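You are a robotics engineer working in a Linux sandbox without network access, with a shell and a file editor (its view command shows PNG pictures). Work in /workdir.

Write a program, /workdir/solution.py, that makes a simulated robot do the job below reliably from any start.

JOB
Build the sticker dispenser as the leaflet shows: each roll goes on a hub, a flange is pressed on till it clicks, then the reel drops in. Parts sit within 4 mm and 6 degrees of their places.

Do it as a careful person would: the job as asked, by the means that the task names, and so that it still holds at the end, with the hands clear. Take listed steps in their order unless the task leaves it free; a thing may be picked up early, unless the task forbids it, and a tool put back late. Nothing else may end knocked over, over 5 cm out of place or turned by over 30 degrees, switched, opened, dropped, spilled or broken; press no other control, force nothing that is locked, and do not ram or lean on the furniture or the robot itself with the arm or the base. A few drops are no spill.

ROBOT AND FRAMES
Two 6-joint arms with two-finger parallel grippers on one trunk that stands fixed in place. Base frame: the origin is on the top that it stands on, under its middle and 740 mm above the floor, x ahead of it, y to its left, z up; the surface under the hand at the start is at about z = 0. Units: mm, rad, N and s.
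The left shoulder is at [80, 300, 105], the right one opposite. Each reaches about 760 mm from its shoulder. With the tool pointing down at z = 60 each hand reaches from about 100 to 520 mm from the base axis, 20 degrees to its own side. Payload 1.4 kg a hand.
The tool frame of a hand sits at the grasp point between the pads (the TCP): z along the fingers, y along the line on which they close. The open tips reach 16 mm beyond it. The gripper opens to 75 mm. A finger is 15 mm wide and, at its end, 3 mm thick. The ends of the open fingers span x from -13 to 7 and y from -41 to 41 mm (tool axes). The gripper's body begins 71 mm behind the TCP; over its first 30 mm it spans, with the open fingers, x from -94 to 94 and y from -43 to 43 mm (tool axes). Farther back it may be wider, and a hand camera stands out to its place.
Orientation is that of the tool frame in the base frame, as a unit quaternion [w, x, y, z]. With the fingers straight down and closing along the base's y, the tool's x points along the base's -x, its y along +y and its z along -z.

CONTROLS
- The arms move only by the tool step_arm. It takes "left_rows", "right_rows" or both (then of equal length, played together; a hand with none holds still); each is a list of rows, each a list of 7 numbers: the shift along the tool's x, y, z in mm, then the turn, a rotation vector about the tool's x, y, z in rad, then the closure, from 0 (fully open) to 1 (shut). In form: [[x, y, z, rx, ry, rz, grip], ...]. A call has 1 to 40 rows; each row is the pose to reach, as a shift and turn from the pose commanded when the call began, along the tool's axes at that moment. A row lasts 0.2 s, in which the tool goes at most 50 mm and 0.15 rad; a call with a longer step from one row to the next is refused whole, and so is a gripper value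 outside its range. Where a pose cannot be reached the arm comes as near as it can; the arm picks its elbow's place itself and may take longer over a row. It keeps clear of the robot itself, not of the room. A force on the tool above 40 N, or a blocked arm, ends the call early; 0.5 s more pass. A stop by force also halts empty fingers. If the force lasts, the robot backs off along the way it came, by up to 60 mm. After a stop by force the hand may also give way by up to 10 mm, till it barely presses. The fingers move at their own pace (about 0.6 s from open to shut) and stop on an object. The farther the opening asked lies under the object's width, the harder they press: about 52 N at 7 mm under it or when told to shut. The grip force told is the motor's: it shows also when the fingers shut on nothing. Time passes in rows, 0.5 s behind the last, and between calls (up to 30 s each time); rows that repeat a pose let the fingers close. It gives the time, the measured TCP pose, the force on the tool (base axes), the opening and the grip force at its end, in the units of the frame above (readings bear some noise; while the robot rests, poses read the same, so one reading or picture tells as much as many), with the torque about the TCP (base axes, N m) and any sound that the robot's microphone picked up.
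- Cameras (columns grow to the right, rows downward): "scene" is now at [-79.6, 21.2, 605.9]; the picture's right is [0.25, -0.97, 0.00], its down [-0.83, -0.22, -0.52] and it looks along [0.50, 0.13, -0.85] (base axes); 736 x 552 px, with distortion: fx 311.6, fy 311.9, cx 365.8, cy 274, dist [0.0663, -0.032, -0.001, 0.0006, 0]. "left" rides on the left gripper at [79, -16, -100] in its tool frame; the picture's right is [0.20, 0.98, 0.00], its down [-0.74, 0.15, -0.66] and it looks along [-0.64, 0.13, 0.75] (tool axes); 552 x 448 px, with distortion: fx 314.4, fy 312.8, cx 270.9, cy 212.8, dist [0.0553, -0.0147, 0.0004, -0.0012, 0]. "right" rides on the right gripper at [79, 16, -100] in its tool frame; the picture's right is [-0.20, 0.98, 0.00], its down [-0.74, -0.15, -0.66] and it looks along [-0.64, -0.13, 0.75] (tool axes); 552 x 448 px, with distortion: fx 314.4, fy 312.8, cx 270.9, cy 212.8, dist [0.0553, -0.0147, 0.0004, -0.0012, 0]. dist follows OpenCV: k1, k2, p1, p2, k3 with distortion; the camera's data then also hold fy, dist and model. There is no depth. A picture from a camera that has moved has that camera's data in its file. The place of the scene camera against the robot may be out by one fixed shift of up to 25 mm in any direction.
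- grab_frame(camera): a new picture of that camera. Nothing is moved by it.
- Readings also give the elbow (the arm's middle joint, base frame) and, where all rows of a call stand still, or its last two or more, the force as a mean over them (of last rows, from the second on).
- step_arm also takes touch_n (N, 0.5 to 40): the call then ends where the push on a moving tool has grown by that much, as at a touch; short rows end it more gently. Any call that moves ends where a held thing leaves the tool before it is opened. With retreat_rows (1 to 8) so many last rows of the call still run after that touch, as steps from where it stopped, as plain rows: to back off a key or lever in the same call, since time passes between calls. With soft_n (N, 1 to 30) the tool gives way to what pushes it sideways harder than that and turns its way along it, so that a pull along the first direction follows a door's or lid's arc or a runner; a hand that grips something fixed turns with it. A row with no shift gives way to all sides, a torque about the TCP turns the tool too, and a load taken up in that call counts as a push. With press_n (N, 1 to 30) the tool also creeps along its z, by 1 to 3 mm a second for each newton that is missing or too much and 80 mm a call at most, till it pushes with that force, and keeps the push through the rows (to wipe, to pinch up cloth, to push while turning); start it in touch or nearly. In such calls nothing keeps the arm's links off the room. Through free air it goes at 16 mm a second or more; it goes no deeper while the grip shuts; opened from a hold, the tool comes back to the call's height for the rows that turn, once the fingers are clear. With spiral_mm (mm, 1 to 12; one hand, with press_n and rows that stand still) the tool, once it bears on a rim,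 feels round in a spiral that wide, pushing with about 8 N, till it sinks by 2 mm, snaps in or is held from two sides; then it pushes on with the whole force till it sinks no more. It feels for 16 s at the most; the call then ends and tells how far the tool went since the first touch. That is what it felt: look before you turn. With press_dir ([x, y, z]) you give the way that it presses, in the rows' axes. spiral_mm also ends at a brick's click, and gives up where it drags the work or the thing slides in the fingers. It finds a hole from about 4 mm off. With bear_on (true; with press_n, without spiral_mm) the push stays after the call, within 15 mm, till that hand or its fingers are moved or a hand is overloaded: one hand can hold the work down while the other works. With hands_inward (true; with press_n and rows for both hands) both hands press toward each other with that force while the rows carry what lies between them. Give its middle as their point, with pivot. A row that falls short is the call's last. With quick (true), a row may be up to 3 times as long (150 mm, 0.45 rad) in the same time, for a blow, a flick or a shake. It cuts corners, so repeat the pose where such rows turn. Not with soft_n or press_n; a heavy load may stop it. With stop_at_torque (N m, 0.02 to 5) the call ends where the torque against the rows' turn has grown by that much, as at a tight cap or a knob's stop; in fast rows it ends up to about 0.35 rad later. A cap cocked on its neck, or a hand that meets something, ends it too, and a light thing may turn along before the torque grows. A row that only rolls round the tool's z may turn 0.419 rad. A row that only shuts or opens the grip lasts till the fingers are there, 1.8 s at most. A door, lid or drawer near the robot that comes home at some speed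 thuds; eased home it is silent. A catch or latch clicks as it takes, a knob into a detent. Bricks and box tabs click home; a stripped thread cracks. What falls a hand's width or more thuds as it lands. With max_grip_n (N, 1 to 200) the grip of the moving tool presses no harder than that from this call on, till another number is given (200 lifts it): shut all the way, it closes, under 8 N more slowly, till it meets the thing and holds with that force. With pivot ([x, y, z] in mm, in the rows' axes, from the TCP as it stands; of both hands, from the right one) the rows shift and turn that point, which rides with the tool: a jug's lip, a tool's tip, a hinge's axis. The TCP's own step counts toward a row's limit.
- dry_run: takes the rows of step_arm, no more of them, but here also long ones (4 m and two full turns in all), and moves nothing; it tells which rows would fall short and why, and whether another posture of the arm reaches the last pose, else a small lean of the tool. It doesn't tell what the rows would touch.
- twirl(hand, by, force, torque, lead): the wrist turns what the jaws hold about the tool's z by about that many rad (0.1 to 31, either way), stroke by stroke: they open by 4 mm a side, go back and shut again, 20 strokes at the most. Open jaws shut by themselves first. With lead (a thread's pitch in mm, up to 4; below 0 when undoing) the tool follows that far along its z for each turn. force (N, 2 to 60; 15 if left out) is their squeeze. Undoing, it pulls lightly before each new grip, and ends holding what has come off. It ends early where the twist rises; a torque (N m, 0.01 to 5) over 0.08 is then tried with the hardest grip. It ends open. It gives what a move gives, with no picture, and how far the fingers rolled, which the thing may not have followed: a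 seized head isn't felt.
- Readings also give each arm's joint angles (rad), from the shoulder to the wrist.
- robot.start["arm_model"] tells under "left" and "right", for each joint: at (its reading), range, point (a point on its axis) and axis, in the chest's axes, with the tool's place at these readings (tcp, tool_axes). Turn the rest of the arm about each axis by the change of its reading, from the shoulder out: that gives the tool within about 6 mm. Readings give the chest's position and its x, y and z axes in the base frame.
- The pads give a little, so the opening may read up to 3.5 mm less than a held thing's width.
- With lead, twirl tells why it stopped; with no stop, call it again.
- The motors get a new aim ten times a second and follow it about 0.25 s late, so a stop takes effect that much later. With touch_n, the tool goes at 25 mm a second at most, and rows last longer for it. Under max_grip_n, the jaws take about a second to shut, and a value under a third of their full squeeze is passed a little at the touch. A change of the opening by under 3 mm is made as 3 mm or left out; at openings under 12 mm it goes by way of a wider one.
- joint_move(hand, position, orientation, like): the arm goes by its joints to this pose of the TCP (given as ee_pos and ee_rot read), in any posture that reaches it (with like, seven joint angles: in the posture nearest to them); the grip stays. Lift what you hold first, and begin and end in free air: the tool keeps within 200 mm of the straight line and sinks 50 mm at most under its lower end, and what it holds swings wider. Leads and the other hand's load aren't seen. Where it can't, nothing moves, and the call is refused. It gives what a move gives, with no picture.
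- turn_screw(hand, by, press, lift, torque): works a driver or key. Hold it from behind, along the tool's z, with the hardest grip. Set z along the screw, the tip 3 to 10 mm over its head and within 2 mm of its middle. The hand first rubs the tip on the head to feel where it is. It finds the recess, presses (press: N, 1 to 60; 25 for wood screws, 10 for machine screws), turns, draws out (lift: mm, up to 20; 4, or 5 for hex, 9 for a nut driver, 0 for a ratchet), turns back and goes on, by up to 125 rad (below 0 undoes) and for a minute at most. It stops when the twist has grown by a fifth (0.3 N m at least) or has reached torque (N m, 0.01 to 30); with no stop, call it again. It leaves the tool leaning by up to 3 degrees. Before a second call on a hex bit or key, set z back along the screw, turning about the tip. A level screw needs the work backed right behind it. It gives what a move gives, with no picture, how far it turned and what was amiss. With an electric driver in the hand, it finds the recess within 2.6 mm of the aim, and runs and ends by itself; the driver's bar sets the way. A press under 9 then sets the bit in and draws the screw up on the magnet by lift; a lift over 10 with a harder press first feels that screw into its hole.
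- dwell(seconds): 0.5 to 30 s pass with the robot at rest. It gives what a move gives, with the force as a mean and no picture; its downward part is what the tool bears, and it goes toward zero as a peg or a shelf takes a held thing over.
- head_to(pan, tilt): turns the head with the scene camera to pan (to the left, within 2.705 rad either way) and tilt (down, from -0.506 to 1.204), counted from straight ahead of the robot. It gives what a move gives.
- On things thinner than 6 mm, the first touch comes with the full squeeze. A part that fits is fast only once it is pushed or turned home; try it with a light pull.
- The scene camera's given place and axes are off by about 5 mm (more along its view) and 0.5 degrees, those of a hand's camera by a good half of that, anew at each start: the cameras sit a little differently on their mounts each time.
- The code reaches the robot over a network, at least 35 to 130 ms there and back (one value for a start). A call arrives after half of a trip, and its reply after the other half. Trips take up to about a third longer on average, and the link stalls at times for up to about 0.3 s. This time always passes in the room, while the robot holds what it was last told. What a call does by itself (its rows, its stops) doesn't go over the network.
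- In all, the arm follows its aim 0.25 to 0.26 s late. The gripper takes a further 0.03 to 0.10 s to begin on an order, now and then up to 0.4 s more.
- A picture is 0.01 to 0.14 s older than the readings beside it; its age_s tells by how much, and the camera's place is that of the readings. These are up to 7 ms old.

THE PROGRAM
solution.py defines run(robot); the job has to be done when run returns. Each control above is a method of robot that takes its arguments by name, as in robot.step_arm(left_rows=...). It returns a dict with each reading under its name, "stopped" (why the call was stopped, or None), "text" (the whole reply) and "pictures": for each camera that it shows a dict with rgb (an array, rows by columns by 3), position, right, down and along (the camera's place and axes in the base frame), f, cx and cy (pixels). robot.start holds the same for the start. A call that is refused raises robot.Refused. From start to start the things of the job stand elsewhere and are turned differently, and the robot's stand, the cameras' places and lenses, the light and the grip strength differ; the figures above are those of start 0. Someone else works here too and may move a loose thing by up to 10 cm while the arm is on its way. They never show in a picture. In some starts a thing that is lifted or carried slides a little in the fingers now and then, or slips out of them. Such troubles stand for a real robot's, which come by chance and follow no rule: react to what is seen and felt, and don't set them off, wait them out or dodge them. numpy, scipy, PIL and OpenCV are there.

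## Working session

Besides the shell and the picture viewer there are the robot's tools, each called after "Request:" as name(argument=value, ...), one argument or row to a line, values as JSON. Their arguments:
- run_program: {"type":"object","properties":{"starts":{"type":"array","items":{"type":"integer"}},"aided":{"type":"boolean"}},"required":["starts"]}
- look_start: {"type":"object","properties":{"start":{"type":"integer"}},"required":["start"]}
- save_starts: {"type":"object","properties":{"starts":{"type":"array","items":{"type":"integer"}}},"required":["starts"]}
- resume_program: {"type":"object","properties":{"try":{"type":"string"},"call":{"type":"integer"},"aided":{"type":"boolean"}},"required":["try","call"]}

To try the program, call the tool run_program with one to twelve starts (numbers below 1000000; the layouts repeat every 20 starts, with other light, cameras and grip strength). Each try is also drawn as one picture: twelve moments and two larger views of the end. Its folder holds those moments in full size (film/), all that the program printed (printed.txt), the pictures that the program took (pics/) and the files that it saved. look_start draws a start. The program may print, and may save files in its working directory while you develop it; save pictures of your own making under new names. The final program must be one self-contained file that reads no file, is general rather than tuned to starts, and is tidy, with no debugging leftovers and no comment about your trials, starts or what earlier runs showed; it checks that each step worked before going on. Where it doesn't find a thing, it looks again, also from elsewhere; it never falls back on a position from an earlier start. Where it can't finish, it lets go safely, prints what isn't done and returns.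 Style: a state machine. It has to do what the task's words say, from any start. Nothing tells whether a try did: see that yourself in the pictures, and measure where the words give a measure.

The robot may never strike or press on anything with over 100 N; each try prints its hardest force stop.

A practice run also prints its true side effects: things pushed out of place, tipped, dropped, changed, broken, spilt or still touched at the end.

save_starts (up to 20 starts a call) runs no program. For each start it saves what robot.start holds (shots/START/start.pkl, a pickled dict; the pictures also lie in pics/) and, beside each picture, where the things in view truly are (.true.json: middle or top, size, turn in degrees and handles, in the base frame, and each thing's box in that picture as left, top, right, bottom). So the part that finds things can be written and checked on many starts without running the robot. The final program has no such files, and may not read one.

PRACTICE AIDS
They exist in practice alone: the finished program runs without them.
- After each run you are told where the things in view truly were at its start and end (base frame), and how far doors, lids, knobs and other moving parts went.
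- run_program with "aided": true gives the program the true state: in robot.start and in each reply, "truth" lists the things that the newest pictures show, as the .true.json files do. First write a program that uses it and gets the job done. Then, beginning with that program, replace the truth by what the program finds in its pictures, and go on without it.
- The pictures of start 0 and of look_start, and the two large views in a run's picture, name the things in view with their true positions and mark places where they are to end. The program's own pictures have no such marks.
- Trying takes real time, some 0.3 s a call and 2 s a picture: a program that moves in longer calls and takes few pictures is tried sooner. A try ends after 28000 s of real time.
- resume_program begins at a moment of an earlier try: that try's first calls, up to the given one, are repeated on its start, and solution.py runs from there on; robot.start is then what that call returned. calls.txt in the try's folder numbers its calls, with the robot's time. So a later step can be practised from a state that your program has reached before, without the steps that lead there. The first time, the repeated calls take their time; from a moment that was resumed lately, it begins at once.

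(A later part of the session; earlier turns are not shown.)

```bash
cd /workdir && cat src/25_gripper.py src/30_vision.py src/35_kinematics.py
```

```text
# ---------------------------------------------------------------- the gripper

SIDE = {'left': 1.0, 'right': -1.0}
OPEN = 75.0
TIP = 15.5


@lru_cache(maxsize=64)
def gripper_shape(hand, gap):
    """Fingers and rail in the tool frame. The finger on the camera's side has a long bracket."""
    shape, near = Shape(), -SIDE[hand]
    for s in (1, -1):
        def at(*points):
            return [(x, s * (y + gap / 2), z) for x, y, z in points]
        tip, nail, knuckle, root = at((5.3, 0, TIP), (5.3, 2.75, TIP), (5.5, 7.55, -11.8), (5.7, 20.7, -43.5))
        pad, heel, corner, back = at((5.4, 0, 1.7), (5.7, 2.8, -45), (-5.7, 0, TIP), (-18.15, 0, 1.7))
        rear = at((-46.5, 1.95, -29.6))[0]
        shape.lines += [(tip, nail), (nail, knuckle), (knuckle, root), (tip, pad), (pad, heel),
                        (tip, corner), (corner, back), (back, rear)]
        shape.hull([tip, nail, knuckle, pad, corner, back] + at((-5.7, 2.75, TIP), (-30, 7.5, -11.8)), BLACK)
        shape.hull([knuckle, root, pad, heel, back] + at((-30, 7.5, -11.8), (-56, 2.6, -40), (-56, 20, -43.5)), BLACK)
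        shape.hull(at(*product((5.7, -56), (3, 21), (-43.5, -61.9))), BLACK)
        if s == near:
            shape.lines.append(at((5.7, 4, -61.9), (5.7, 19, -61.9)))
            shape.hull(at(*product((-40, -88), (-36, 22), (-63.5, -71))), BLACK)
        else:
            shape.lines.append(at((5.7, -28, -63.5), (5.7, -3, -63.5)))
            shape.hull(at(*product((5.7, -40), (-36, 22), (-63.5, -71))), BLACK)
    if gap > 60:
        shape.lines.append(((-1.9, near * 4, -70), (-1.9, near * 34, -70)))
    return shape.box((-88, -1.9), (-45, 45), (-92, -70.1), BLACK, False).done(1.0)


def gripper_body(hand, gap):
    body = Body('gripper', np.eye(4), shape=gripper_shape(hand, round(gap * 2) / 2))
    body.held = True
    return body


@lru_cache(maxsize=64)
def hand_cloud(hand, gap):
    """Points (tool frame) that stand for the hand, and how far each is to stay from things."""
    points = []
    for s, z in product((1, -1), (TIP, 12, 8, 3, -3, -10, -18, -26, -35, -44, -53, -62)):
        back = max(-56, -5.7 - 0.9 * (TIP - z))
        outer = np.interp(z, (-62, -43.5, -11.8, TIP), (21, 21, 7.5, 2.75))
        for x in np.linspace(5.5, back, 3 + int((5.5 - back) / 12)):
            for y in (np.interp(z, (-45, 1.7), (2.8, 0)), outer):
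                points.append((x, s * (gap / 2 + y), z, np.interp(z, (-60, -10), (3, 0))))
    for x, y in product(np.linspace(-86, 2, 8), np.linspace(-42, 42, 7)):
        points.append((x, y, -69, 8))
    for x, y in product((-86, 2), np.linspace(-42, 42, 7)):
        points.append((x, y, -86, 9))
    side = -SIDE[hand]
    points += [(-44, 0, -115, 38), (-44, 0, -145, 38), (-44, 0, -180, 46),
               (85, 16 * side, -108, 29), (55, 10 * side, -125, 22), (20, 5 * side, -125, 22)]
    points = np.array(points, float)
    return points[:, :3], points[:, 3]
# ---------------------------------------------------------------- pictures

# Per colour: log R/G, log B/G and log brightness against the board's green; means, then spreads.
TINTS = np.array([[0, 0, 0, .07, .06, .45], [.59, -.07, .35, .08, .09, .45], [.05, .56, 0, .16, .1, .6],
                  [.36, .24, -.6, .07, .07, .38], [.38, .21, .5, .07, .06, .38],
                  [.65, -1.4, -.3, .2, .5, .4], [1.4, .03, -.3, .33, .12, .5]], np.float32)


class View:
    """One picture with its camera. T is the camera's pose in the room, mount its pose on the tool."""

    def __init__(self, picture):
        self.rgb = np.asarray(picture['rgb'])
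        self.image = cv2.GaussianBlur(self.rgb.astype(np.float32), (0, 0), 0.7)
        self.size = np.array(self.rgb.shape[1::-1])
        self.focal = np.array([picture['f'], picture.get('fy', picture['f'])], float)
        self.middle = np.array([picture['cx'], picture['cy']], float)
        self.lens = np.array(picture.get('dist', np.zeros(5)), float)
        axes = Rotation.from_matrix(np.c_[picture['right'], picture['down'], picture['along']]).as_matrix()
        self.T, self.cov, self.mount = pose(picture['position'], axes), None, np.eye(4)
        self.hidden, self.load = np.zeros(self.rgb.shape[:2], np.uint8), []

    @property
    def centre(self):
        return self.T[:3, 3]

    def move(self, T):
        self.T = T

    def pixels(self, points):
        """Pixels of points in the camera's frame."""
        x = points[..., :2] / np.maximum(points[..., 2:], 1.0)
        r2 = np.minimum((x * x).sum(-1, keepdims=True), 2.2)
        k1, k2, p1, p2, k3 = self.lens
        x = x * (1 + r2 * (k1 + r2 * (k2 + r2 * k3))) + r2 * [p2, p1] + 2 * x * (x @ [p2, p1])[..., None]
        return x * self.focal + self.middle

    def project(self, points):
        return self.pixels(carry(inverse(self.T), points))

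    def rays(self, pixels):
        """Unit rays through pixels, in the camera's frame."""
        pixels = np.asarray(pixels, float)
        d = np.ones(pixels.shape[:-1] + (3,))
        d[..., :2] = (pixels - self.middle) / self.focal
        for _ in range(5):
            d[..., :2] += (pixels - self.pixels(d)) / self.focal
        return unit(d)

    def on_level(self, pixels, z):
        """Where the rays through pixels meet the height z."""
        d = self.rays(pixels) @ self.T[:3, :3].T
        return self.centre + d * ((z - self.centre[2]) / np.minimum(d[..., 2:], -1e-3))

    def relative(self, body):
        """A body's pose in the camera's frame."""
        return inverse(self.mount if body.held else self.T) @ body.T

    def inside(self, pixels, border=3):
        return ((pixels > border) & (pixels < self.size - 1 - border)).all(-1)

    def shows(self, pixels):
        """Which pixels are in the picture and not covered by the robot."""
        x, y = np.moveaxis(np.clip(pixels, 0, self.size - 1).round().astype(int), -1, 0)
        return self.inside(pixels) & (self.hidden[y, x] == 0)

    def sample(self, image, pixels):
        shape = pixels.shape[:-1]
        flat = pixels.reshape(shape[0], -1, 2).astype(np.float32)
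        values = cv2.remap(image, flat, None, cv2.INTER_LINEAR, borderMode=cv2.BORDER_REPLICATE)
        return values.reshape(shape + image.shape[2:])

    def hide(self, corners, margin=3):
        """Takes what lies behind these points (camera frame) out of account."""
        corners = corners[corners[:, 2] > 15]
        if len(corners) > 2:
            outline = cv2.convexHull(np.clip(self.pixels(corners), -3000, 3000).round().astype(np.int32))
            cv2.fillConvexPoly(self.hidden, outline, 1)
            cv2.polylines(self.hidden, [outline], True, 1, 2 * margin + 1)

    @cached_property
    def edge_maps(self):
        """How much each pixel looks like an edge, for eight directions."""
        gx, gy = cv2.Sobel(self.image, -1, 1, 0) / 4, cv2.Sobel(self.image, -1, 0, 1) / 4
        gx, gy = gx - 0.45 * gx.mean(2, keepdims=True), gy - 0.45 * gy.mean(2, keepdims=True)
        xx, xy, yy = (cv2.GaussianBlur((a * b).sum(2), (0, 0), 0.8) for a, b in ((gx, gx), (gx, gy), (gy, gy)))
        scale = (xx + yy) + (4 + 0.06 * cv2.blur(self.image.mean(2), (5, 5))) ** 2
        maps = []
        for a in np.arange(8) * np.pi / 4:
            m = np.maximum(((xx - yy) * np.float32(np.cos(a)) + 2 * xy * np.float32(np.sin(a))) / scale, 0) ** 2
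            m = cv2.GaussianBlur(m, (0, 0), 1.0)
            maps.append(m - 0.7 * cv2.blur(m, (15, 15)))
        return np.array(maps)

    @cached_property
    def colour_maps(self):
        """For each colour how well each pixel goes with it, from 0 to 1."""
        red, green, blue = np.log(np.moveaxis(self.image, 2, 0) + 8)
        tint = np.array([red - green, blue - green, (red + green + blue) / 3])
        board = np.array([-0.38, -0.29, 4.4], np.float32)
        greens = (abs(tint[0] - board[0]) < 0.15) & (abs(tint[1] - board[1]) < 0.13)
        if greens.sum() > 1500:
            board = np.median(tint[:, greens], axis=1)
        tint -= board[:, None, None]
        odds = np.array([(1 + (((tint - t[:3, None, None]) / t[3:, None, None]) ** 2).sum(0) / 8) ** -5.5
                         / np.prod(t[3:]) for t in TINTS])
        maps = odds / (odds.sum(0) + 0.05)
        grey = maps[BLACK] + maps[WHITE]
        maps[BLACK], maps[WHITE] = grey * np.clip(0.7 - 1.5 * tint[2], 0.25, 1), grey * np.clip(0.9 + 1.5 * tint[2], 0.1, 1)
        maps[YELLOW] += 0.5 * maps[RED] * (cv2.blur(maps[YELLOW], (21, 21)) > 0.1)
        maps[RED] *= cv2.blur(maps[YELLOW], (21, 21)) < 0.1
        return np.concatenate([maps, [grey, np.full_like(grey, 0.4)]])

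    def colour_fit(self, pixels, colours):
        x, y = np.clip(pixels, 0, self.size - 1).round().astype(int).T
        return self.colour_maps[colours, y, x]

    def cast(self, rays, bodies, shrink=0.0):
        """Distance, colour and number of the first body on each ray."""
        far, colour, which = np.full(len(rays), np.inf), np.full(len(rays), ANY), np.full(len(rays), -1)
        for k, body in enumerate(bodies):
            T = inverse(self.relative(body))
            t, shade = body.shape.cast(T[:3, 3], rays @ T[:3, :3].T, shrink)
            better = t < far
            far[better], colour[better], which[better] = t[better], shade[better], k
        return far, colour, which

    def mesh(self, body, cells):
        """A square of pixels over a body, so many cells wide and a few more, and their spacing."""
        corners = self.pixels(carry(self.relative(body), list(product(*zip(body.shape.lo, body.shape.hi)))))
        corners = np.clip(corners, -300, self.size + 300)
        step = max(np.ptp(corners, axis=0).max(), 10) / cells
        line = np.arange(-cells / 2 - 3, cells / 2 + 4) * step
        return (corners.min(0) + corners.max(0)) / 2 + np.stack(np.meshgrid(line, line), 2), step


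class Outline:
    """Points on the edges of some bodies that a view should show, about a given number of pixels apart."""

    def __init__(self, view, bodies, others=(), spacing=4.0):
        self.view, self.bodies, self.spacing = view, members(bodies), spacing
        parts = []
        for k, body in enumerate(self.bodies):
            T = view.relative(body)
            points, tangents = body.shape.edges(inverse(T)[:3, 3])
            X = carry(T, points)
            at = view.pixels(X)
            pace = np.linalg.norm(view.pixels(X + tangents @ T[:3, :3].T * body.shape.step) - at, axis=1)
            keep = np.diff(np.floor(np.cumsum(np.minimum(pace / spacing, 1)) + 1e-6), prepend=0) > 0
            keep &= (X[:, 2] > 30) & (pace * X[:, 2] > 0.2 * body.shape.step * view.focal[0])
            keep &= view.inside(at) if body.held else view.shows(at)
            parts.append(np.c_[points, tangents, X, np.full(len(X), k)][keep])
        parts = np.vstack(parts)
        self.solids = self.bodies + [body for body in members(others) if body not in self.bodies]
        X = parts[:, 6:9]
        parts = parts[view.cast(unit(X), self.solids, 0.25)[0] > np.linalg.norm(X, axis=1) - 1.0]
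        self.points, self.tangents, self.owner = parts[:, :3], parts[:, 3:6], parts[:, 9].astype(int)
        self.place()

    def __len__(self):
        return len(self.points)

    def place(self):
        """Projects the points anew, after the bodies or the camera have been moved."""
        T = np.array([self.view.relative(body) for body in self.bodies])[self.owner]
        self.X = np.einsum('nij,nj->ni', T[:, :3, :3], self.points) + T[:, :3, 3]
        self.at = self.view.pixels(self.X)
        ahead = self.view.pixels(self.X + 0.2 * np.einsum('nij,nj->ni', T[:, :3, :3], self.tangents))
        self.along = unit(ahead - self.at)
        self.across = self.along[:, ::-1] * [-1, 1]
        self.slope = np.stack([self.view.pixels(self.X + 0.1 * e) - self.at for e in np.eye(3)], 2) * 10

    def of(self, bodies):
        """Which points belong to these bodies."""
        return np.array([body in bodies for body in self.bodies])[self.owner]

    def motion(self, thing):
        """Pixel shifts (points by 2 by 6) for a twist of a body or of the camera about its centre."""
        view = self.view
        if thing is view:
            frame, lever = view.T, self.X
            slope = -self.slope * self.of([body for body in self.bodies if not body.held])[:, None, None]
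        else:
            frame, lever = view.mount if thing.held else view.T, self.X - carry(view.relative(thing), thing.shape.middle)
            slope = self.slope * self.of(thing.group)[:, None, None]
        return np.concatenate([slope @ frame[:3, :3].T, np.cross(lever[:, None], slope) @ frame[:3, :3].T], 2)

    def flanks(self, away=2.5):
        """The pixels on both sides of each point, and the colours due there."""
        pixels = np.vstack([self.at + away * self.across, self.at - away * self.across])
        return pixels, self.view.cast(self.view.rays(pixels), self.solids)[1]

    def search(self, reach):
        """Looks across each point for edges: their offsets in pixels and strengths from 0 to 1."""
        steps = np.arange(-reach - 2, reach + 2.1)
        line = self.at[:, None] + steps[:, None] * self.across[:, None]
        rows = np.stack([self.view.sample(self.view.image, line + s * self.along[:, None]) for s in (-1.5, 0, 1.5)])
        profile = rows.mean(0)
        slope = profile[:, 2:] - profile[:, :-2]
        slope -= 0.45 * slope.mean(2, keepdims=True)
        size = np.linalg.norm(slope, axis=2)
        a, b, c = size[:, :-2], size[:, 1:-1], size[:, 2:]
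        offset = steps[2:-2] + np.clip(0.5 * (c - a) / np.maximum(2 * b - a - c, 1e-6), -0.5, 0.5)
        floor = 2.5 + 0.045 * profile[:, 2:-2].mean(2) + 0.6 * np.linalg.norm(rows[2] - rows[0], axis=2)[:, 2:-2]
        strength = np.where((b >= a) & (b > c), b ** 2 / (b ** 2 + floor ** 2), 0)
        return offset, strength

    def support(self):
        """For each point how well an edge in the picture bears it out, from 0 to 1."""
        if not len(self):
            return np.zeros(0)
        offset, strength = self.search(2)
        return (strength * np.exp(-0.5 * (offset / 0.9) ** 2)).max(1)


def refine(view, bodies, free, others=(), reach=(6, 3), noise=1.5):
    """Fits things to the edges of the bodies in the picture.

    free maps the things that may move (bodies, the view) to where they were expected; their
    covariances say how far they may go from there. Returns the outline and the covariances left.
    """
    prior = block_diag(*[np.linalg.inv(thing.cov) for thing in free])
    gone = np.concatenate([twist_to(home, thing.T, thing.centre) for thing, home in free.items()])
    normal = prior
    for far in reach:
        outline = Outline(view, bodies, others)
        for _ in range(2 if len(outline) else 0):
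            J = np.hstack([np.einsum('ni,nij->nj', outline.across, outline.motion(thing)) for thing in free])
            offset, strength = outline.search(far)
            step = np.zeros(len(prior))
            for width in np.geomspace(far * 0.6, max(0.7, far * 0.2), 5):
                vote = strength ** 2 * np.exp(-0.5 * ((offset - (J @ step)[:, None]) / width) ** 2)
                best = np.arange(len(J)), vote.argmax(1)
                weight = vote[best] / (vote.sum(1) + 0.15) / (noise * max(1, width)) ** 2
                normal = prior + (J.T * weight) @ J
                step = np.linalg.solve(normal, J.T @ (weight * offset[best]) - prior @ gone)
            gone += step
            for thing, twist in zip(free, step.reshape(-1, 6)):
                thing.move(nudged(thing.T, twist, thing.centre))
            outline.place()
    left = np.linalg.inv(normal)
    return outline, {thing: left[6 * k:6 * k + 6, 6 * k:6 * k + 6] for k, thing in enumerate(free)}


def candidates(view, thing, bodies, others=(), count=3, pace=3.0, sigmas=2.6):
    """The poses of thing (a body or the view) within its covariance that agree best with the picture."""
    outline = Outline(view, bodies, others, spacing=5.0)
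    if len(outline) < 8:
        return [thing.T]
    root = np.linalg.cholesky(thing.cov)
    moves = outline.motion(thing) @ root
    power, ways = np.linalg.eigh(np.einsum('nij,nik->jk', moves, moves) / len(outline))
    extent = np.sqrt(np.maximum(power, 1e-9)) * sigmas
    while np.prod(2 * (extent / pace + 0.4).astype(int) + 1) > 60000:
        pace *= 1.15
    if extent.max() < pace:
        return [thing.T]
    grid = np.array(np.meshgrid(*[np.arange(-int(e / pace + 0.4), int(e / pace + 0.4) + 1) * pace / e * sigmas
                                  for e in extent])).reshape(6, -1).T
    grid = grid[(grid ** 2).sum(1) < (1.25 * sigmas) ** 2].astype(np.float32)
    some = np.unique(np.linspace(0, len(outline) - 1, 260).astype(int))
    moves = (moves @ ways)[some].astype(np.float32)
    direction = np.round(np.arctan2(*outline.across.T[::-1]) / (np.pi / 8)).astype(int) % 8
    pixels, colour = outline.flanks(1 + pace / 2)
    both = np.r_[some, some + len(outline)]
    layers = np.concatenate([view.edge_maps, 0.3 * view.colour_maps - 0.12])
    if not bodies[0].held:
        layers = layers * (view.hidden == 0)
    layers = np.array([cv2.GaussianBlur(np.pad(m, 1), (0, 0), pace / 4) for m in layers])
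    layers[:, [0, -1]] = layers[:, :, [0, -1]] = 0
    layer = np.r_[direction[some], 8 + colour[both]] * layers[0].size
    start = (np.vstack([outline.at[some], pixels[both]]) + 1.5).astype(np.float32)
    score = -0.002 * len(some) * (grid ** 2).sum(1)
    for k in range(0, len(grid), 2000):
        x, y = (np.clip(start[:, i] + np.tile(grid[k:k + 2000] @ moves[:, i].T, 3), 0, view.size[i] + 1)
                .astype(np.int32) for i in (0, 1))
        score[k:k + 2000] += layers.ravel()[layer + y * layers.shape[2] + x].sum(1)
    found = []
    while len(found) < count and np.isfinite(score.max()):
        best = grid[score.argmax()]
        found.append(nudged(thing.T, root @ ways @ best, thing.centre))
        score[np.linalg.norm((grid - best) * extent / sigmas, axis=1) < 1.9 * pace] = -np.inf
    return found


class Match:
    """How well a picture bears out a body at its pose: by edges, by colour and in all."""

    def __init__(self, view, body, others):
        self.body, self.T, self.cov = body, body.T, body.cov
        outline = Outline(view, [body], others, spacing=3.0)
        support = outline.support()
        pixels, step = view.mesh(body, 36)
        shape, pixels = pixels.shape[:2], pixels.reshape(-1, 2)
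        rays = view.rays(pixels)
        _, own, _ = view.cast(rays, body.group)
        _, colour, which = view.cast(rays, outline.solids)
        shown = (view.inside if body.held else view.shows)(pixels)
        mine = shown & (which >= 0) & (which < len(outline.bodies))
        agree = view.colour_fit(pixels[mine], colour[mine])
        masks = np.uint8(own != ANY).reshape(shape)
        wide = 2 * int(max(1, 1.5 / step)) + 1
        inner, outer = (cv2.dilate(masks, np.ones((k, k), np.uint8)).ravel() for k in (wide, wide + 4))
        around = shown & (outer > inner) & np.isin(colour, (ANY, GREEN))
        self.spill = max([view.colour_fit(pixels[around], c).sum() / max(around.sum(), 1)
                          for c in np.unique(own) if c != ANY], default=0)
        self.seen = mine.sum() / max(masks.sum(), 1) * (len(support) >= 8)
        self.edges, self.colour = support.sum() / max(len(support), 1), agree.sum() / max(len(agree), 1)
        self.score = (support - 0.25).sum() * 3 / (36 * step) + (agree - 0.4).sum() / 290 - self.spill

    @property
    def good(self):
        least = {'hub': 0.3, 'cheek': 0.33, 'bar': 0.25, 'base': 0.4}.get(self.body.kind, 0.45)
        return self.seen > 0.25 and self.edges > least and self.colour > 0.45 and self.edges + self.colour > 0.95

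    @property
    def distinct(self):
        return self.good and self.seen > 0.45 and self.spill < 0.35


def fit(view, body, others, starts=None, reach=(6, 3)):
    """The best match for a body near its pose, or near one of some other poses. The body stays as it is."""
    matches, others = [], [other for other in others if other is not body]
    for T in starts or candidates(view, body, [body], others):
        twin = body.twin(T)
        twin.cov = refine(view, [twin], {twin: T if starts else body.T}, others, reach)[1][twin]
        matches.append(Match(view, twin, others))
    return max(matches, key=lambda match: match.score)
# ---------------------------------------------------------------- the arms' geometry

LOW = np.array([-2.583, -1.536, 0.035, -1.536, 0.035, -2.059])
HIGH = np.array([3.019, 2.059, 3.054, 1.536, 3.107, 2.059])
UPPER, FORE, BEND, WRIST, HAND, CRANK = 264.0, 252.24, 0.2402, 73.9, 166.4, 44.0
DOWN, SHOULDER = np.diag([-1.0, 1.0, -1.0]), np.eye(6)[1]


def foot_of(side):
    return np.array([60, 300 * side, 105.0])


def skeleton(side, q):
    """Shoulder, elbow and the wrist's two joints at these joint angles, and the tool's pose."""
    heading = turn(-EZ * side * q[0])
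    pitches = np.array([q[1], q[1] + q[2] - BEND, q[1] + q[2] + q[3]])
    links = np.c_[np.sin(pitches), np.zeros(3), np.cos(pitches)] * [[UPPER], [FORE], [WRIST]]
    points = foot_of(side) + np.cumsum(np.vstack([20 * EX, links]), 0) @ heading.T
    R = heading @ turn(EY * pitches[2]) @ turn(-EX * side * (q[4] - np.pi / 2)) @ turn(-EZ * side * q[5])
    return points, pose(points[3] + R @ [CRANK, 0, HAND], R)


def joint_angles(side, T):
    """The joint angles for tool poses (any number of them); NaN where the arm is too short."""
    R = T[..., :3, :3]
    x, y, z = np.moveaxis(T[..., :3, 3] - R @ [CRANK, 0, HAND] - foot_of(side), -1, 0)
    heading = np.arctan2(y, x)
    c, s = np.cos(heading)[..., None], np.sin(heading)[..., None]
    out, across = c * R[..., 0, :] + s * R[..., 1, :], c * R[..., 1, :] - s * R[..., 0, :]
    pitch = (np.arctan2(out[..., 2], R[..., 2, 2]) + 1) % (2 * np.pi) - 1
    u, v = np.hypot(x, y) - 20 - WRIST * np.sin(pitch), z - WRIST * np.cos(pitch)
    cosine = (u * u + v * v - UPPER ** 2 - FORE ** 2) / (2 * UPPER * FORE)
    elbow = np.arccos(np.where(abs(cosine) <= 1, cosine, np.nan))
    lean = np.arctan2(u, v) - np.arctan2(FORE * np.sin(elbow), UPPER + FORE * np.cos(elbow))
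    return np.stack([-side * heading, lean, elbow + BEND, pitch - lean - elbow - BEND,
                     np.pi / 2 + side * np.arcsin(np.clip(across[..., 2], -1, 1)),
                     -side * np.arctan2(across[..., 0], across[..., 1])], -1)


def slack(q):
    """How far joint angles are from their ends, and the elbow from being straight; below 0 out of reach."""
    room = np.minimum(np.minimum(q - LOW, HIGH - q).min(-1), q[..., 2] - BEND - 0.25)
    return np.nan_to_num(room, nan=-1.0)


def tilted(p, heading, tilt):
    """A tool pose with the fingers down, then tipped forward by tilt, then turned to a heading."""
    return pose(p, turn(EZ * heading) @ turn(-EY * tilt) @ DOWN)


def arm_balls(side, q):
    """Centres and radii of a chain of balls that covers an arm."""
    points, T = skeleton(side, q)
    chain = np.vstack([foot_of(side) * [1, 1, 0.2], points, carry(T, [(-44, 0, -90), (-10, 0, -20)])])
    return chain, np.array([52, 50, 58, 44, 44, 68, 58])
```

```bash
cd /workdir && cat src/40_room.py src/45_arm.py
```

```text
# ---------------------------------------------------------------- the room

CELL = 9.0
TABLE = np.stack(np.meshgrid(np.arange(-20, 620, CELL), np.arange(-850, 851, CELL), [0], indexing='ij'), 3)[:, :, 0]
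INVENTORY = ('base', 'cheek', 'cheek', 'bar', 'yellow', 'red', 'hub', 'hub', 'flange', 'flange')
COLOURS = {'base': BLUE, 'cheek': WHITE, 'bar': STEEL, 'yellow': YELLOW, 'red': RED, 'hub': BLACK, 'flange': WHITE}
# The tilts (degrees) in which a part comes to rest, and in how many headings each is tried.
ATTITUDES = {'base': [(0, 36)], 'cheek': [(0, 24), (90, 24), (-90, 24)], 'bar': [(90, 48)],
             'yellow': [(0, 1), (90, 16)], 'red': [(0, 1), (90, 16)], 'flange': [(0, 1), (180, 1), (155, 6)],
             'hub': [(0, 1), (38, 12), (75, 16), (105, 16)]}


class Room:
    """What is known of the work place. Loose parts are either placed, missing or in a hand."""

    def __init__(self):
        self.board, self.leaflet = None, None
        self.strange, self.clutter = np.zeros(TABLE.shape[:2], np.uint8), np.zeros(TABLE.shape[:2])
        self.placed, self.missing = [], [Body(kind, np.eye(4)) for kind in INVENTORY]
        posts = [Shape().drum(50, 0, 160, BLACK).box((-38, 38), (-103, 103), (0, 8), BLACK).done()] * 2
        self.posts = [Body('arm', pose(foot_of(side) * [1, 1, 0]), shape=post) for side, post in zip((1, -1), posts)]
        self.posts.append(Body('mast', pose(), shape=Shape().drum(48, 0, 50, ANY).drum(25, 50, 600, ANY).done()))

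    @property
    def bodies(self):
        return [self.board] + self.placed + [self.leaflet] * bool(self.leaflet)

    def parts(self, kind):
        return [body for body in self.placed if body.kind == kind]

    def floor(self, points, part=None):
        """The height of the table, the board or the base's plate under points, for a part to lie on."""
        def over(body, half):
            return (abs(carry(inverse(body.T), points)[..., :2]) < half).all(-1)
        plates = [] if part is None or part.kind == 'base' else self.parts('base')
        return BOARD_TOP * over(self.board, BOARD_HALF) + sum(PLATE * over(base, (110, 60)) for base in plates)

    def lose(self, body):
        self.placed.remove(body)
        self.missing.append(body)

    def put(self, body, match):
        if body in self.missing:
            self.missing.remove(body)
            self.placed.append(body)
            body.inspected = False
        body.move(match.T)
        body.cov, body.level = match.cov, match.body.level

    def find_board(self, view):
        """Finds the board as the green rectangle of its size, and sets the scene camera by it."""
        x, y = np.meshgrid(np.arange(-100, 800, 5.0), np.arange(-900, 900, 5.0), indexing='ij')
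        pixels = view.project(np.stack([x, y, x * 0 + BOARD_TOP], 2))
        green = np.float32((view.sample(view.colour_maps[GREEN], pixels) - 0.4) * view.shows(pixels))
        u, v = np.meshgrid(*[np.arange(-390, 391, 5.0)] * 2, indexing='ij')
        best = []
        for yaw in np.arange(-40, 41, 2) * DEG:
            local = np.stack([u, v], 2) @ turn(EZ * yaw)[:2, :2]
            score = cv2.filter2D(green, -1, np.float32((abs(local) < BOARD_HALF).all(2)), borderType=cv2.BORDER_CONSTANT)
            best.append((score.max(), x.flat[score.argmax()], y.flat[score.argmax()], yaw))
        _, x, y, yaw = max(best)
        board = Body('board', yawed((x, y, BOARD_TOP), yaw), spread((8, 8, 0.01), (0.01, 0.01, 1.5)))
        view.cov = spread((4, 4, 7), 0.5)
        board.move(candidates(view, board, [board], count=1)[0])
        outline, _ = refine(view, [board], {board: board.T, view: view.T}, reach=(8, 5, 3))
        if len(outline) > 60 and outline.support().mean() > 0.35:
            self.board, board.cov = board, None
            self.find_leaflet(view)

    def find_leaflet(self, view):
        """Looks for the leaflet behind the board."""
        sheet = Body('leaflet', self.board.T @ pose((170, 0, -BOARD_TOP)), spread((12, 70, 1), (0.2, 1, 3)))
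        match = fit(view, sheet, [self.board], reach=(8, 5, 3))
        if match.good:
            self.leaflet = match.body
            self.leaflet.cov = None

    def usual_places(self, body):
        """The holders on the board that are meant for a part, and its seats on other parts."""
        places = {'cheek': [yawed((*xy, 0), yaw) for xy in STANDS for yaw in (0, np.pi)],
                  'bar': [pose(BAR_REST, turn(EX * np.pi / 2))],
                  'hub': [seat.relative for seat in block_seats(self.board)]}.get(body.kind, [])
        return [self.board.T @ T for T in places] + [seat.T for seat in seats_for(self, body)]

    def resting(self, body, R, middle):
        """A twin of a body, turned so, that lies on the floor with its middle over a point."""
        twin = body.twin(pose(middle - R @ body.shape.middle, R))
        twin.move(shifted(twin.T, EZ * (self.floor(middle, body) - twin.lowest())))
        return twin

    def search(self, view, body, near=None, reach=150):
        """Looks for a part, all over the table or near a point. Returns the best good match, or None."""
        others = [other for other in self.bodies if other is not body] + view.load
        matches = []
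        for seed in self.seeds(view, body, others, near, reach):
            matches.append(self.recognise(view, body, others, seed))
        matches = [match for match in matches if match.distinct and self.is_free(match.body, body)]
        return max(matches, key=lambda match: match.score, default=None)

    def is_free(self, twin, body):
        """Whether a part could be there: not inside another, under the floor or floating over it."""
        others = [other for other in members(self.bodies) if other not in body.group]
        inner = carry(twin.T, (twin.shape.points + twin.shape.middle) / 2)
        deep = np.mean(distance(others, inner) < -2)
        return deep < 0.15 and -9 < twin.lowest() < 9 + 85 * (distance(others, carry(twin.T, twin.shape.points)).min() < 8)

    def unexplained(self, view, pixels, others):
        """For each colour the evidence at these pixels that known things do not account for."""
        flat = pixels.reshape(-1, 2)
        due = view.cast(view.rays(flat), members(others))[1]
        new = np.where(due == ANY, 1, 1 - view.colour_fit(flat, due)).reshape(pixels.shape[:-1])
        return np.array([view.sample(layer, pixels) * new for layer in view.colour_maps])

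    def seeds(self, view, body, others, near, reach):
        """Places where much of a part's colour is seen."""
        points = TABLE + (self.floor(TABLE, body) + min(body.shape.middle[2] * 0.7, 25) + 2)[..., None] * EZ
        pixels = view.project(points)
        allowed = view.shows(pixels) & (carry(inverse(view.T), points)[..., 2] > 60)
        if near is not None:
            allowed &= np.linalg.norm((TABLE - near)[..., :2], axis=2) < reach
        if self.leaflet:
            local = carry(inverse(self.leaflet.T), points)
            allowed &= (local[..., 0] < 0) | (abs(local[..., 1]) > 215)
        kinds = [member.kind for member in body.group]
        colour = COLOURS[next((kind for kind in kinds if kind in ('base', 'yellow', 'red')), body.kind)]
        evidence = np.zeros(allowed.shape, np.float32)
        if allowed.any():
            evidence[allowed] = self.unexplained(view, pixels[allowed][:, None], others)[colour, :, 0]
        size = 5 if body.kind in ('base', 'bar') else 1.8
        evidence = cv2.GaussianBlur(evidence, (0, 0), size) - 0.7 * cv2.GaussianBlur(evidence, (0, 0), 3 * size)
        seeds = []
        while len(seeds) < 5 and evidence.max() > (0.03 if body.kind == 'bar' else 0.1):
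            seeds.append(points.reshape(-1, 3)[evidence.argmax()])
            evidence[np.linalg.norm(points - seeds[-1], axis=2) < 22 * size] = 0
        return seeds

    def recognise(self, view, body, others, seed):
        """The best match for a part near a point, from its silhouettes in all the ways it can lie."""
        scale = view.focal[0] / np.linalg.norm(seed - view.centre)
        step = 1.25 * body.shape.radius * scale / 18
        more = 4 + int(35 * scale / step)
        line = np.arange(-18 - more, 19 + more) * step
        pixels = view.project(seed) + np.stack(np.meshgrid(line, line), 2)
        evidence = np.float32((self.unexplained(view, pixels, others) - 0.35) * view.shows(pixels))
        rays = view.rays(pixels[more:-more, more:-more].reshape(-1, 2))
        ranked = []
        for rank, (tilt, count) in enumerate(ATTITUDES[body.kind]):
            tried = []
            for heading in np.arange(count) * 2 * np.pi / count:
                twin = self.resting(body, turn(EZ * heading) @ turn(EY * tilt * DEG), seed)
                twin.move(shifted(twin.T, view.on_level(view.project(seed), twin.centre[2]) - twin.centre))
                colours = view.cast(rays, twin.group)[1].reshape(37, 37)
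                score = sum((cv2.matchTemplate(evidence[c], np.float32(colours == c), cv2.TM_CCORR)
                             for c in np.unique(colours) if c != ANY), np.zeros((2 * more + 1,) * 2))
                row, column = np.unravel_index(score.argmax(), score.shape)
                middle = view.on_level(pixels[row + 18, column + 18], twin.centre[2])
                tried.append((score.max(), rank, self.resting(body, twin.T[:3, :3], middle)))
            ranked += sorted(tried, key=lambda entry: -entry[0])[:4 if body.kind in ('base', 'cheek') else 2]
        best, matches = max(entry[0] for entry in ranked), []
        for score, rank, twin in ranked:
            if score >= best - 0.4 * abs(best):
                twin.level = body.kind == 'base'
                twin.cov = twin.leeway(6, 6) if twin.level else spread((6, 6, 3), 10)
                matches.append(self.levelled(view, fit(view, twin, others, [twin.T], reach=(7, 4, 3)), others))
                matches[-1].score -= (rank > 0) * 0.25 / scale * (body.kind != 'cheek')
        return max(matches, key=lambda match: match.score)

    def levelled(self, view, match, others):
        """The match of a part that stands flat on the floor, if that is about as good as the given one."""
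        body = match.body
        if body.kind == 'bar' or angle(body.axis, EZ) > 14 * DEG or body.lowest() > self.floor(body.centre, body) + 8:
            return match
        twin = self.resting(body, swing(body.axis, EZ) @ body.T[:3, :3], body.centre)
        twin.level, twin.cov = True, spread((3, 3, 0.3), (0.2, 0.2, 3))
        level = fit(view, twin, others, [twin.T], reach=(4, 3))
        return level if level.score > match.score - 0.08 * abs(match.score) else match

    def in_holder(self, view, body):
        """The match of a part in one of its holders, or None."""
        others = [other for other in self.bodies if other is not body] + view.load
        twin = body.twin()
        twin.level, twin.cov = True, spread((0.5, 1.5 if body.kind != 'hub' else 0.5, 0.2), 0.3)
        free = [T for T in self.usual_places(body) if self.is_free(body.twin(T), body)]
        matches = [fit(view, twin, others, [T], reach=(3,)) for T in free]
        return max([match for match in matches if match.good and match.seen > 0.5 and match.colour > 0.65],
                   key=lambda match: match.score, default=None)

    def note_clutter(self, view):
        """Marks where other things lie on the table, with a height that grows with their size."""
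        pixels = view.project(TABLE)
        evidence = self.unexplained(view, pixels, self.bodies)
        strange = (evidence[[YELLOW, RED, BLUE, STEEL]].sum(0) > 0.5) & (self.floor(TABLE) == 0)
        shown = view.shows(pixels)
        self.strange[shown] = strange[shown]
        blobs = cv2.morphologyEx(self.strange, cv2.MORPH_OPEN, np.ones((4, 4), np.uint8))
        depth = cv2.distanceTransform(blobs, cv2.DIST_L2, 3) * CELL
        self.clutter = cv2.dilate(np.minimum(30 * blobs + 1.5 * depth, 115), np.ones((3, 3), np.uint8))

    def over_clutter(self, points):
        """How high points are above those other things."""
        cell = np.clip(((points[:, :2] - TABLE[0, 0, :2]) / CELL).round().astype(int), 0, np.array(TABLE.shape[:2]) - 1)
        height = self.clutter[cell[:, 0], cell[:, 1]]
        return np.where(height > 0, points[:, 2] - height, np.inf)

    def take_stock(self, view):
        """Looks for every part that is missing."""
        failed = set()
        for body in sorted(self.missing, key=lambda body: INVENTORY.index(body.kind)):
            if body.kind not in failed:
                match = self.in_holder(view, body) or self.search(view, body)
                if match:
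                    self.put(body, match)
                else:
                    failed.add(body.kind)


def distance(bodies, points, far=40.0):
    """Each point's distance from the nearest of these bodies, up to far (one figure, or one for each point)."""
    least = np.array(np.broadcast_to(far, len(points)), float)
    for body in bodies:
        local = carry(inverse(body.T), points)
        near = np.flatnonzero(np.maximum(body.shape.lo - local, local - body.shape.hi).max(1) < least)
        if len(near):
            least[near] = np.minimum(least[near], body.shape.distance(local[near]))
    return least


def hide_robot(view, arms):
    """Takes arms (side, joint angles) and the scene camera's mast out of account in a view."""
    ball = np.array([p for p in product((-1, 0, 1), repeat=3) if any(p)], float)
    ball, into = unit(ball) * 1.08, inverse(view.T)
    for side, q in arms:
        chain, radii = arm_balls(side, q)
        for k in range(len(chain) - 1):
            view.hide(carry(into, np.vstack([chain[k] + ball * radii[k], chain[k + 1] + ball * radii[k + 1]])), 1)
        view.hide(carry(into, foot_of(side) * [1, 1, 0] + list(product((-42, 42), (-108, 108), (0, 8)))), 1)
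    view.hide(carry(into, np.vstack([ball * 55 + (0, 0, 10), ball * 26 + (-90, 0, 420)])), 1)
# ---------------------------------------------------------------- the arms

class Trouble(Exception):
    """A step did not work. The state machine looks at the room again and goes on from there."""


class Arm:
    """One arm: its readings, what the pictures have taught about its errors, and its moves.

    error holds six joint offsets, a shift of the whole arm, a shift of the camera on the tool,
    and a twist that stands for play and flex and fades as the arm moves on.
    """

    FLEETING = np.r_[0.6, 0.6, 0.6, np.full(3, 0.2 * DEG)] ** 2
    LAG = np.array([0.25, 0.42, 0.45, 0.38, 0.25, 0.25]) * DEG
    STIFFNESS = np.array([80, 90, 90, 15, 12, 12]) * 1e3

    def __init__(self, robot, name):
        self.robot, self.name, self.side = robot, name, SIDE[name]
        self.error, self.cov, self.q = np.zeros(18), np.zeros((18, 18)), None
        self.read(robot.start)
        self.aim, self.anchored, self.sag, self.closure = self.q, False, np.zeros(6), 0.0
        self.load, self.grasp, self.width, self.mishaps = None, None, 0.0, Counter()
        self.given = inverse(skeleton(self.side, self.q)[1]) @ View(robot.start['pictures'][name]).T
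        self.mount, self.mounts = self.given, []
        # The joints' offsets turn the hand by degrees, but in the middle of its range shift it little.
        usual = joint_angles(self.side, tilted((390, 300 * self.side, 90), 0, 0))
        mix = np.eye(18)
        mix[6:9, :6] = -self.sensitivity(usual, np.eye(4))[:3, :6]
        sizes = np.r_[np.array([1, 1, 1.2, 2.6, 2.2, 2.8]) * DEG, 10, 10, 5, 3.5, 2, 4, np.sqrt(self.FLEETING)]
        self.cov = mix @ np.diag(sizes ** 2) @ mix.T

    def read(self, reply):
        q = np.array(reply[self.name + '_joint angles'])[[0, 1, 3, 4, 5, 6]]
        if self.q is not None and abs(q - self.q).max() > 0.002:
            keep = np.r_[np.ones(12), np.full(6, 0.9 * np.exp(-abs(q - self.q).max() / 0.2))]
            self.error *= keep
            self.cov = self.cov * np.outer(keep, keep) + np.diag((1 - keep ** 2) * np.r_[np.zeros(12), self.FLEETING])
        self.q, self.gap, self.reply = q, reply[self.name + '_finger_gap'], reply
        self.force = np.array(reply[self.name + '_force'])

    def carrier(self, q, error):
        """The pose that a tool would have on which the camera sat as given."""
        T = skeleton(self.side, q + error[:6])[1] @ pose(error[9:12])
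        return nudged(T, error[12:] + np.r_[error[6:9], 0, 0, 0], T[:3, 3])

    def sensitivity(self, q, mount):
        """The twist of a thing on the tool for each error."""
        T = self.carrier(q, self.error) @ mount
        return np.array([twist_to(T, self.carrier(q, self.error + 1e-4 * e) @ mount, T[:3, 3]) for e in np.eye(18)]).T * 1e4

    def pose_at(self, q):
        return self.carrier(q, self.error) @ self.given @ inverse(self.mount)

    @property
    def T(self):
        """Where the tool truly is."""
        return self.pose_at(self.q)

    def joints(self, T):
        """The readings at which the tool is truly at T (any number of poses)."""
        T = T @ self.mount @ inverse(self.given)
        T[..., :3, :3] = turn(-self.error[15:]) @ T[..., :3, :3]
        T[..., :3, 3] -= self.error[6:9] + self.error[12:15] + T[..., :3, :3] @ self.error[9:12]
        return joint_angles(self.side, T) - self.error[:6]

    def picture(self):
        """A picture from this hand, placed by the readings."""
        view = View(self.robot.grab_frame(camera=self.name)['pictures'][self.name])
        gripper = gripper_body(self.name, self.gap)
        if self.gap > 70 and len(self.mounts) < 9:
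            self.find_fingers(view, gripper)
        H = self.sensitivity(self.q, self.given)
        view.T, view.mount, view.cov = self.T @ self.mount, self.mount, H @ self.cov @ H.T
        for _, _, corners in gripper.shape.hulls:
            view.hide(carry(inverse(self.mount), corners))
        view.load = [gripper] + [self.load] * bool(self.load)
        return view

    def find_fingers(self, view, gripper):
        """Learns from the fingers' edges how the camera sits on the tool."""
        view.mount, gripper.cov = self.given, spread((3.5, 2, 4), 0.3)
        match = fit(view, gripper, [], reach=(5, 3, 2))
        if match.edges > 0.35:
            self.mounts.append(twist_to(np.eye(4), match.T, gripper.centre))
            self.mount = inverse(nudged(np.eye(4), np.median(self.mounts, 0), gripper.centre)) @ self.given

    def learn(self, before, view, cov):
        """Takes in that the camera was found at view.T, with this covariance, rather than at before."""
        gain = self.cov @ self.sensitivity(self.q, self.given).T @ np.linalg.inv(view.cov)
        self.error += gain @ twist_to(before, view.T, before[:3, 3])
        self.cov = self.cov - gain @ (view.cov - cov) @ gain.T
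        self.cov = (self.cov + self.cov.T) / 2 + np.diag(np.r_[np.full(6, 0.01 * DEG), np.full(12, 0.0)] ** 2)

    # -------- moves

    def anchor(self):
        """Gives the arm a command in absolute terms, from which later rows are counted."""
        q = np.clip(self.q, LOW + 0.02, HIGH - 0.02)
        T = skeleton(self.side, q)[1]
        try:
            self.read(self.robot.joint_move(hand=self.name, position=T[:3, 3].tolist(), like=np.insert(q, 2, 0).tolist(),
                                            orientation=np.roll(Rotation.from_matrix(T[:3, :3]).as_quat(), 1).tolist()))
            self.anchored = True
        except self.robot.Refused:
            self.anchored = False
        self.aim = q

    def play(self, path, **options):
        """Commands joint angles, a row for each. Returns why the arm was stopped, or None."""
        for k in range(0, len(path), 40):
            back = inverse(skeleton(self.side, self.aim)[1])
            steps = [back @ skeleton(self.side, q)[1] for q in path[k:k + 40]]
            rows = [[*T[:3, 3].tolist(), *turn_vector(T[:3, :3]).tolist(), self.closure] for T in steps]
            self.read(self.robot.step_arm(**{self.name + '_rows': rows}, **options))
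            self.aim = path[k:k + 40][-1]
            if self.reply['stopped'] or 'out of reach' in self.reply['text']:
                self.aim, self.anchored, self.sag = self.q, False, np.zeros(6)
            if self.reply['stopped']:
                return self.reply['stopped']
        return None

    def drive(self, corners, pace=30.0):
        """Goes through joint angles in rows of pace mm, leading each joint by its friction's lag."""
        path, last, moved = [], self.aim, corners[0] - self.q
        lead = self.LAG * (np.tanh(moved / (0.12 * DEG)) + np.tanh(moved / (1.5 * DEG))) / 2
        self.sag = self.sag * np.exp(-abs(corners[-1] - self.q).max() / 0.5)
        for before, q in zip(corners[:1] + corners, corners):
            lead = np.clip(lead + 0.6 * (q - before), -self.LAG, self.LAG)
            goal = np.clip(q + lead + self.sag, LOW + 0.003, HIGH - 0.003)
            path += self.rows(last, goal, pace)
            last = goal
        return self.play(path)

    def rows(self, start, end, pace):
        return list(np.linspace(start, end, 2 + int(span(self.side, start, end) / pace))[1:])

    def line(self, goal, start=None):
        """Joint angles along the straight way of the tool to a pose."""
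        start = self.T if start is None else start
        twist = twist_to(start, goal, start[:3, 3])
        count = 1 + int(np.linalg.norm(twist[:3]) / 6 + np.linalg.norm(twist[3:]) / 0.06)
        path = self.joints(np.array([nudged(start, twist * (k + 1) / count, start[:3, 3]) for k in range(count)]))
        if slack(path).min() < -0.03:
            raise Trouble('a move is out of reach')
        return list(path)

    def glide(self, goal, pace=10.0):
        return self.drive(self.line(goal), pace)

    def push(self, goal, point, force):
        """Aims so far beyond a pose that a point on the tool pushes there with a force."""
        q = self.joints(goal)
        give = self.sensitivity(q, pose(point))[:3, :6].T @ force / self.STIFFNESS
        return self.play(self.rows(self.aim, np.clip(q + give + self.sag, LOW, HIGH), 4))

    def lean_against(self, goal, gain):
        """Learns from what is left of the way to a pose how far the joints sag."""
        self.sag = np.clip(self.sag + gain * np.nan_to_num(self.joints(goal) - self.q), -1.5 * DEG, 1.5 * DEG)

    def miss(self, goal, point):
        """The shift of a point on the tool (given in its frame) and the turn that are left to a pose."""
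        return twist_to(self.T, goal, carry(self.T, point))

    def settle(self, goal, point, within=1.0, tries=4):
        """Corrects by the readings till a point on the tool is where it belongs."""
        for _ in range(tries):
            if np.linalg.norm(self.miss(goal, point) * [1, 1, 0.8, 30, 30, 30]) < within or self.glide(goal):
                return
            self.lean_against(goal, 0.3)

    def forget_load(self):
        """Returns the load, with its pose given in the room again."""
        part, self.load = self.load, None
        part.move(self.T @ part.T)
        for body in part.group:
            body.held = False
        part.cov = spread(1.5, 2)
        return part

    def set_gap(self, gap, **options):
        self.closure = float(np.clip(1 - gap / OPEN, 0, 1))
        return self.play([self.aim] * 2, **options)


def span(side, a, b):
    """The length of the way between two sets of joint angles; turns count by what a row allows."""
    poses = [skeleton(side, a + (b - a) * f)[1] for f in np.linspace(0, 1, 2 + int(abs(b - a).max() / 0.25))]
    steps = np.array([twist_to(A, B, A[:3, 3]) for A, B in zip(poses, poses[1:])])
    return max(np.linalg.norm(steps[:, :3], axis=1).max(), 310 * np.linalg.norm(steps[:, 3:], axis=1).max()) * len(steps)
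```

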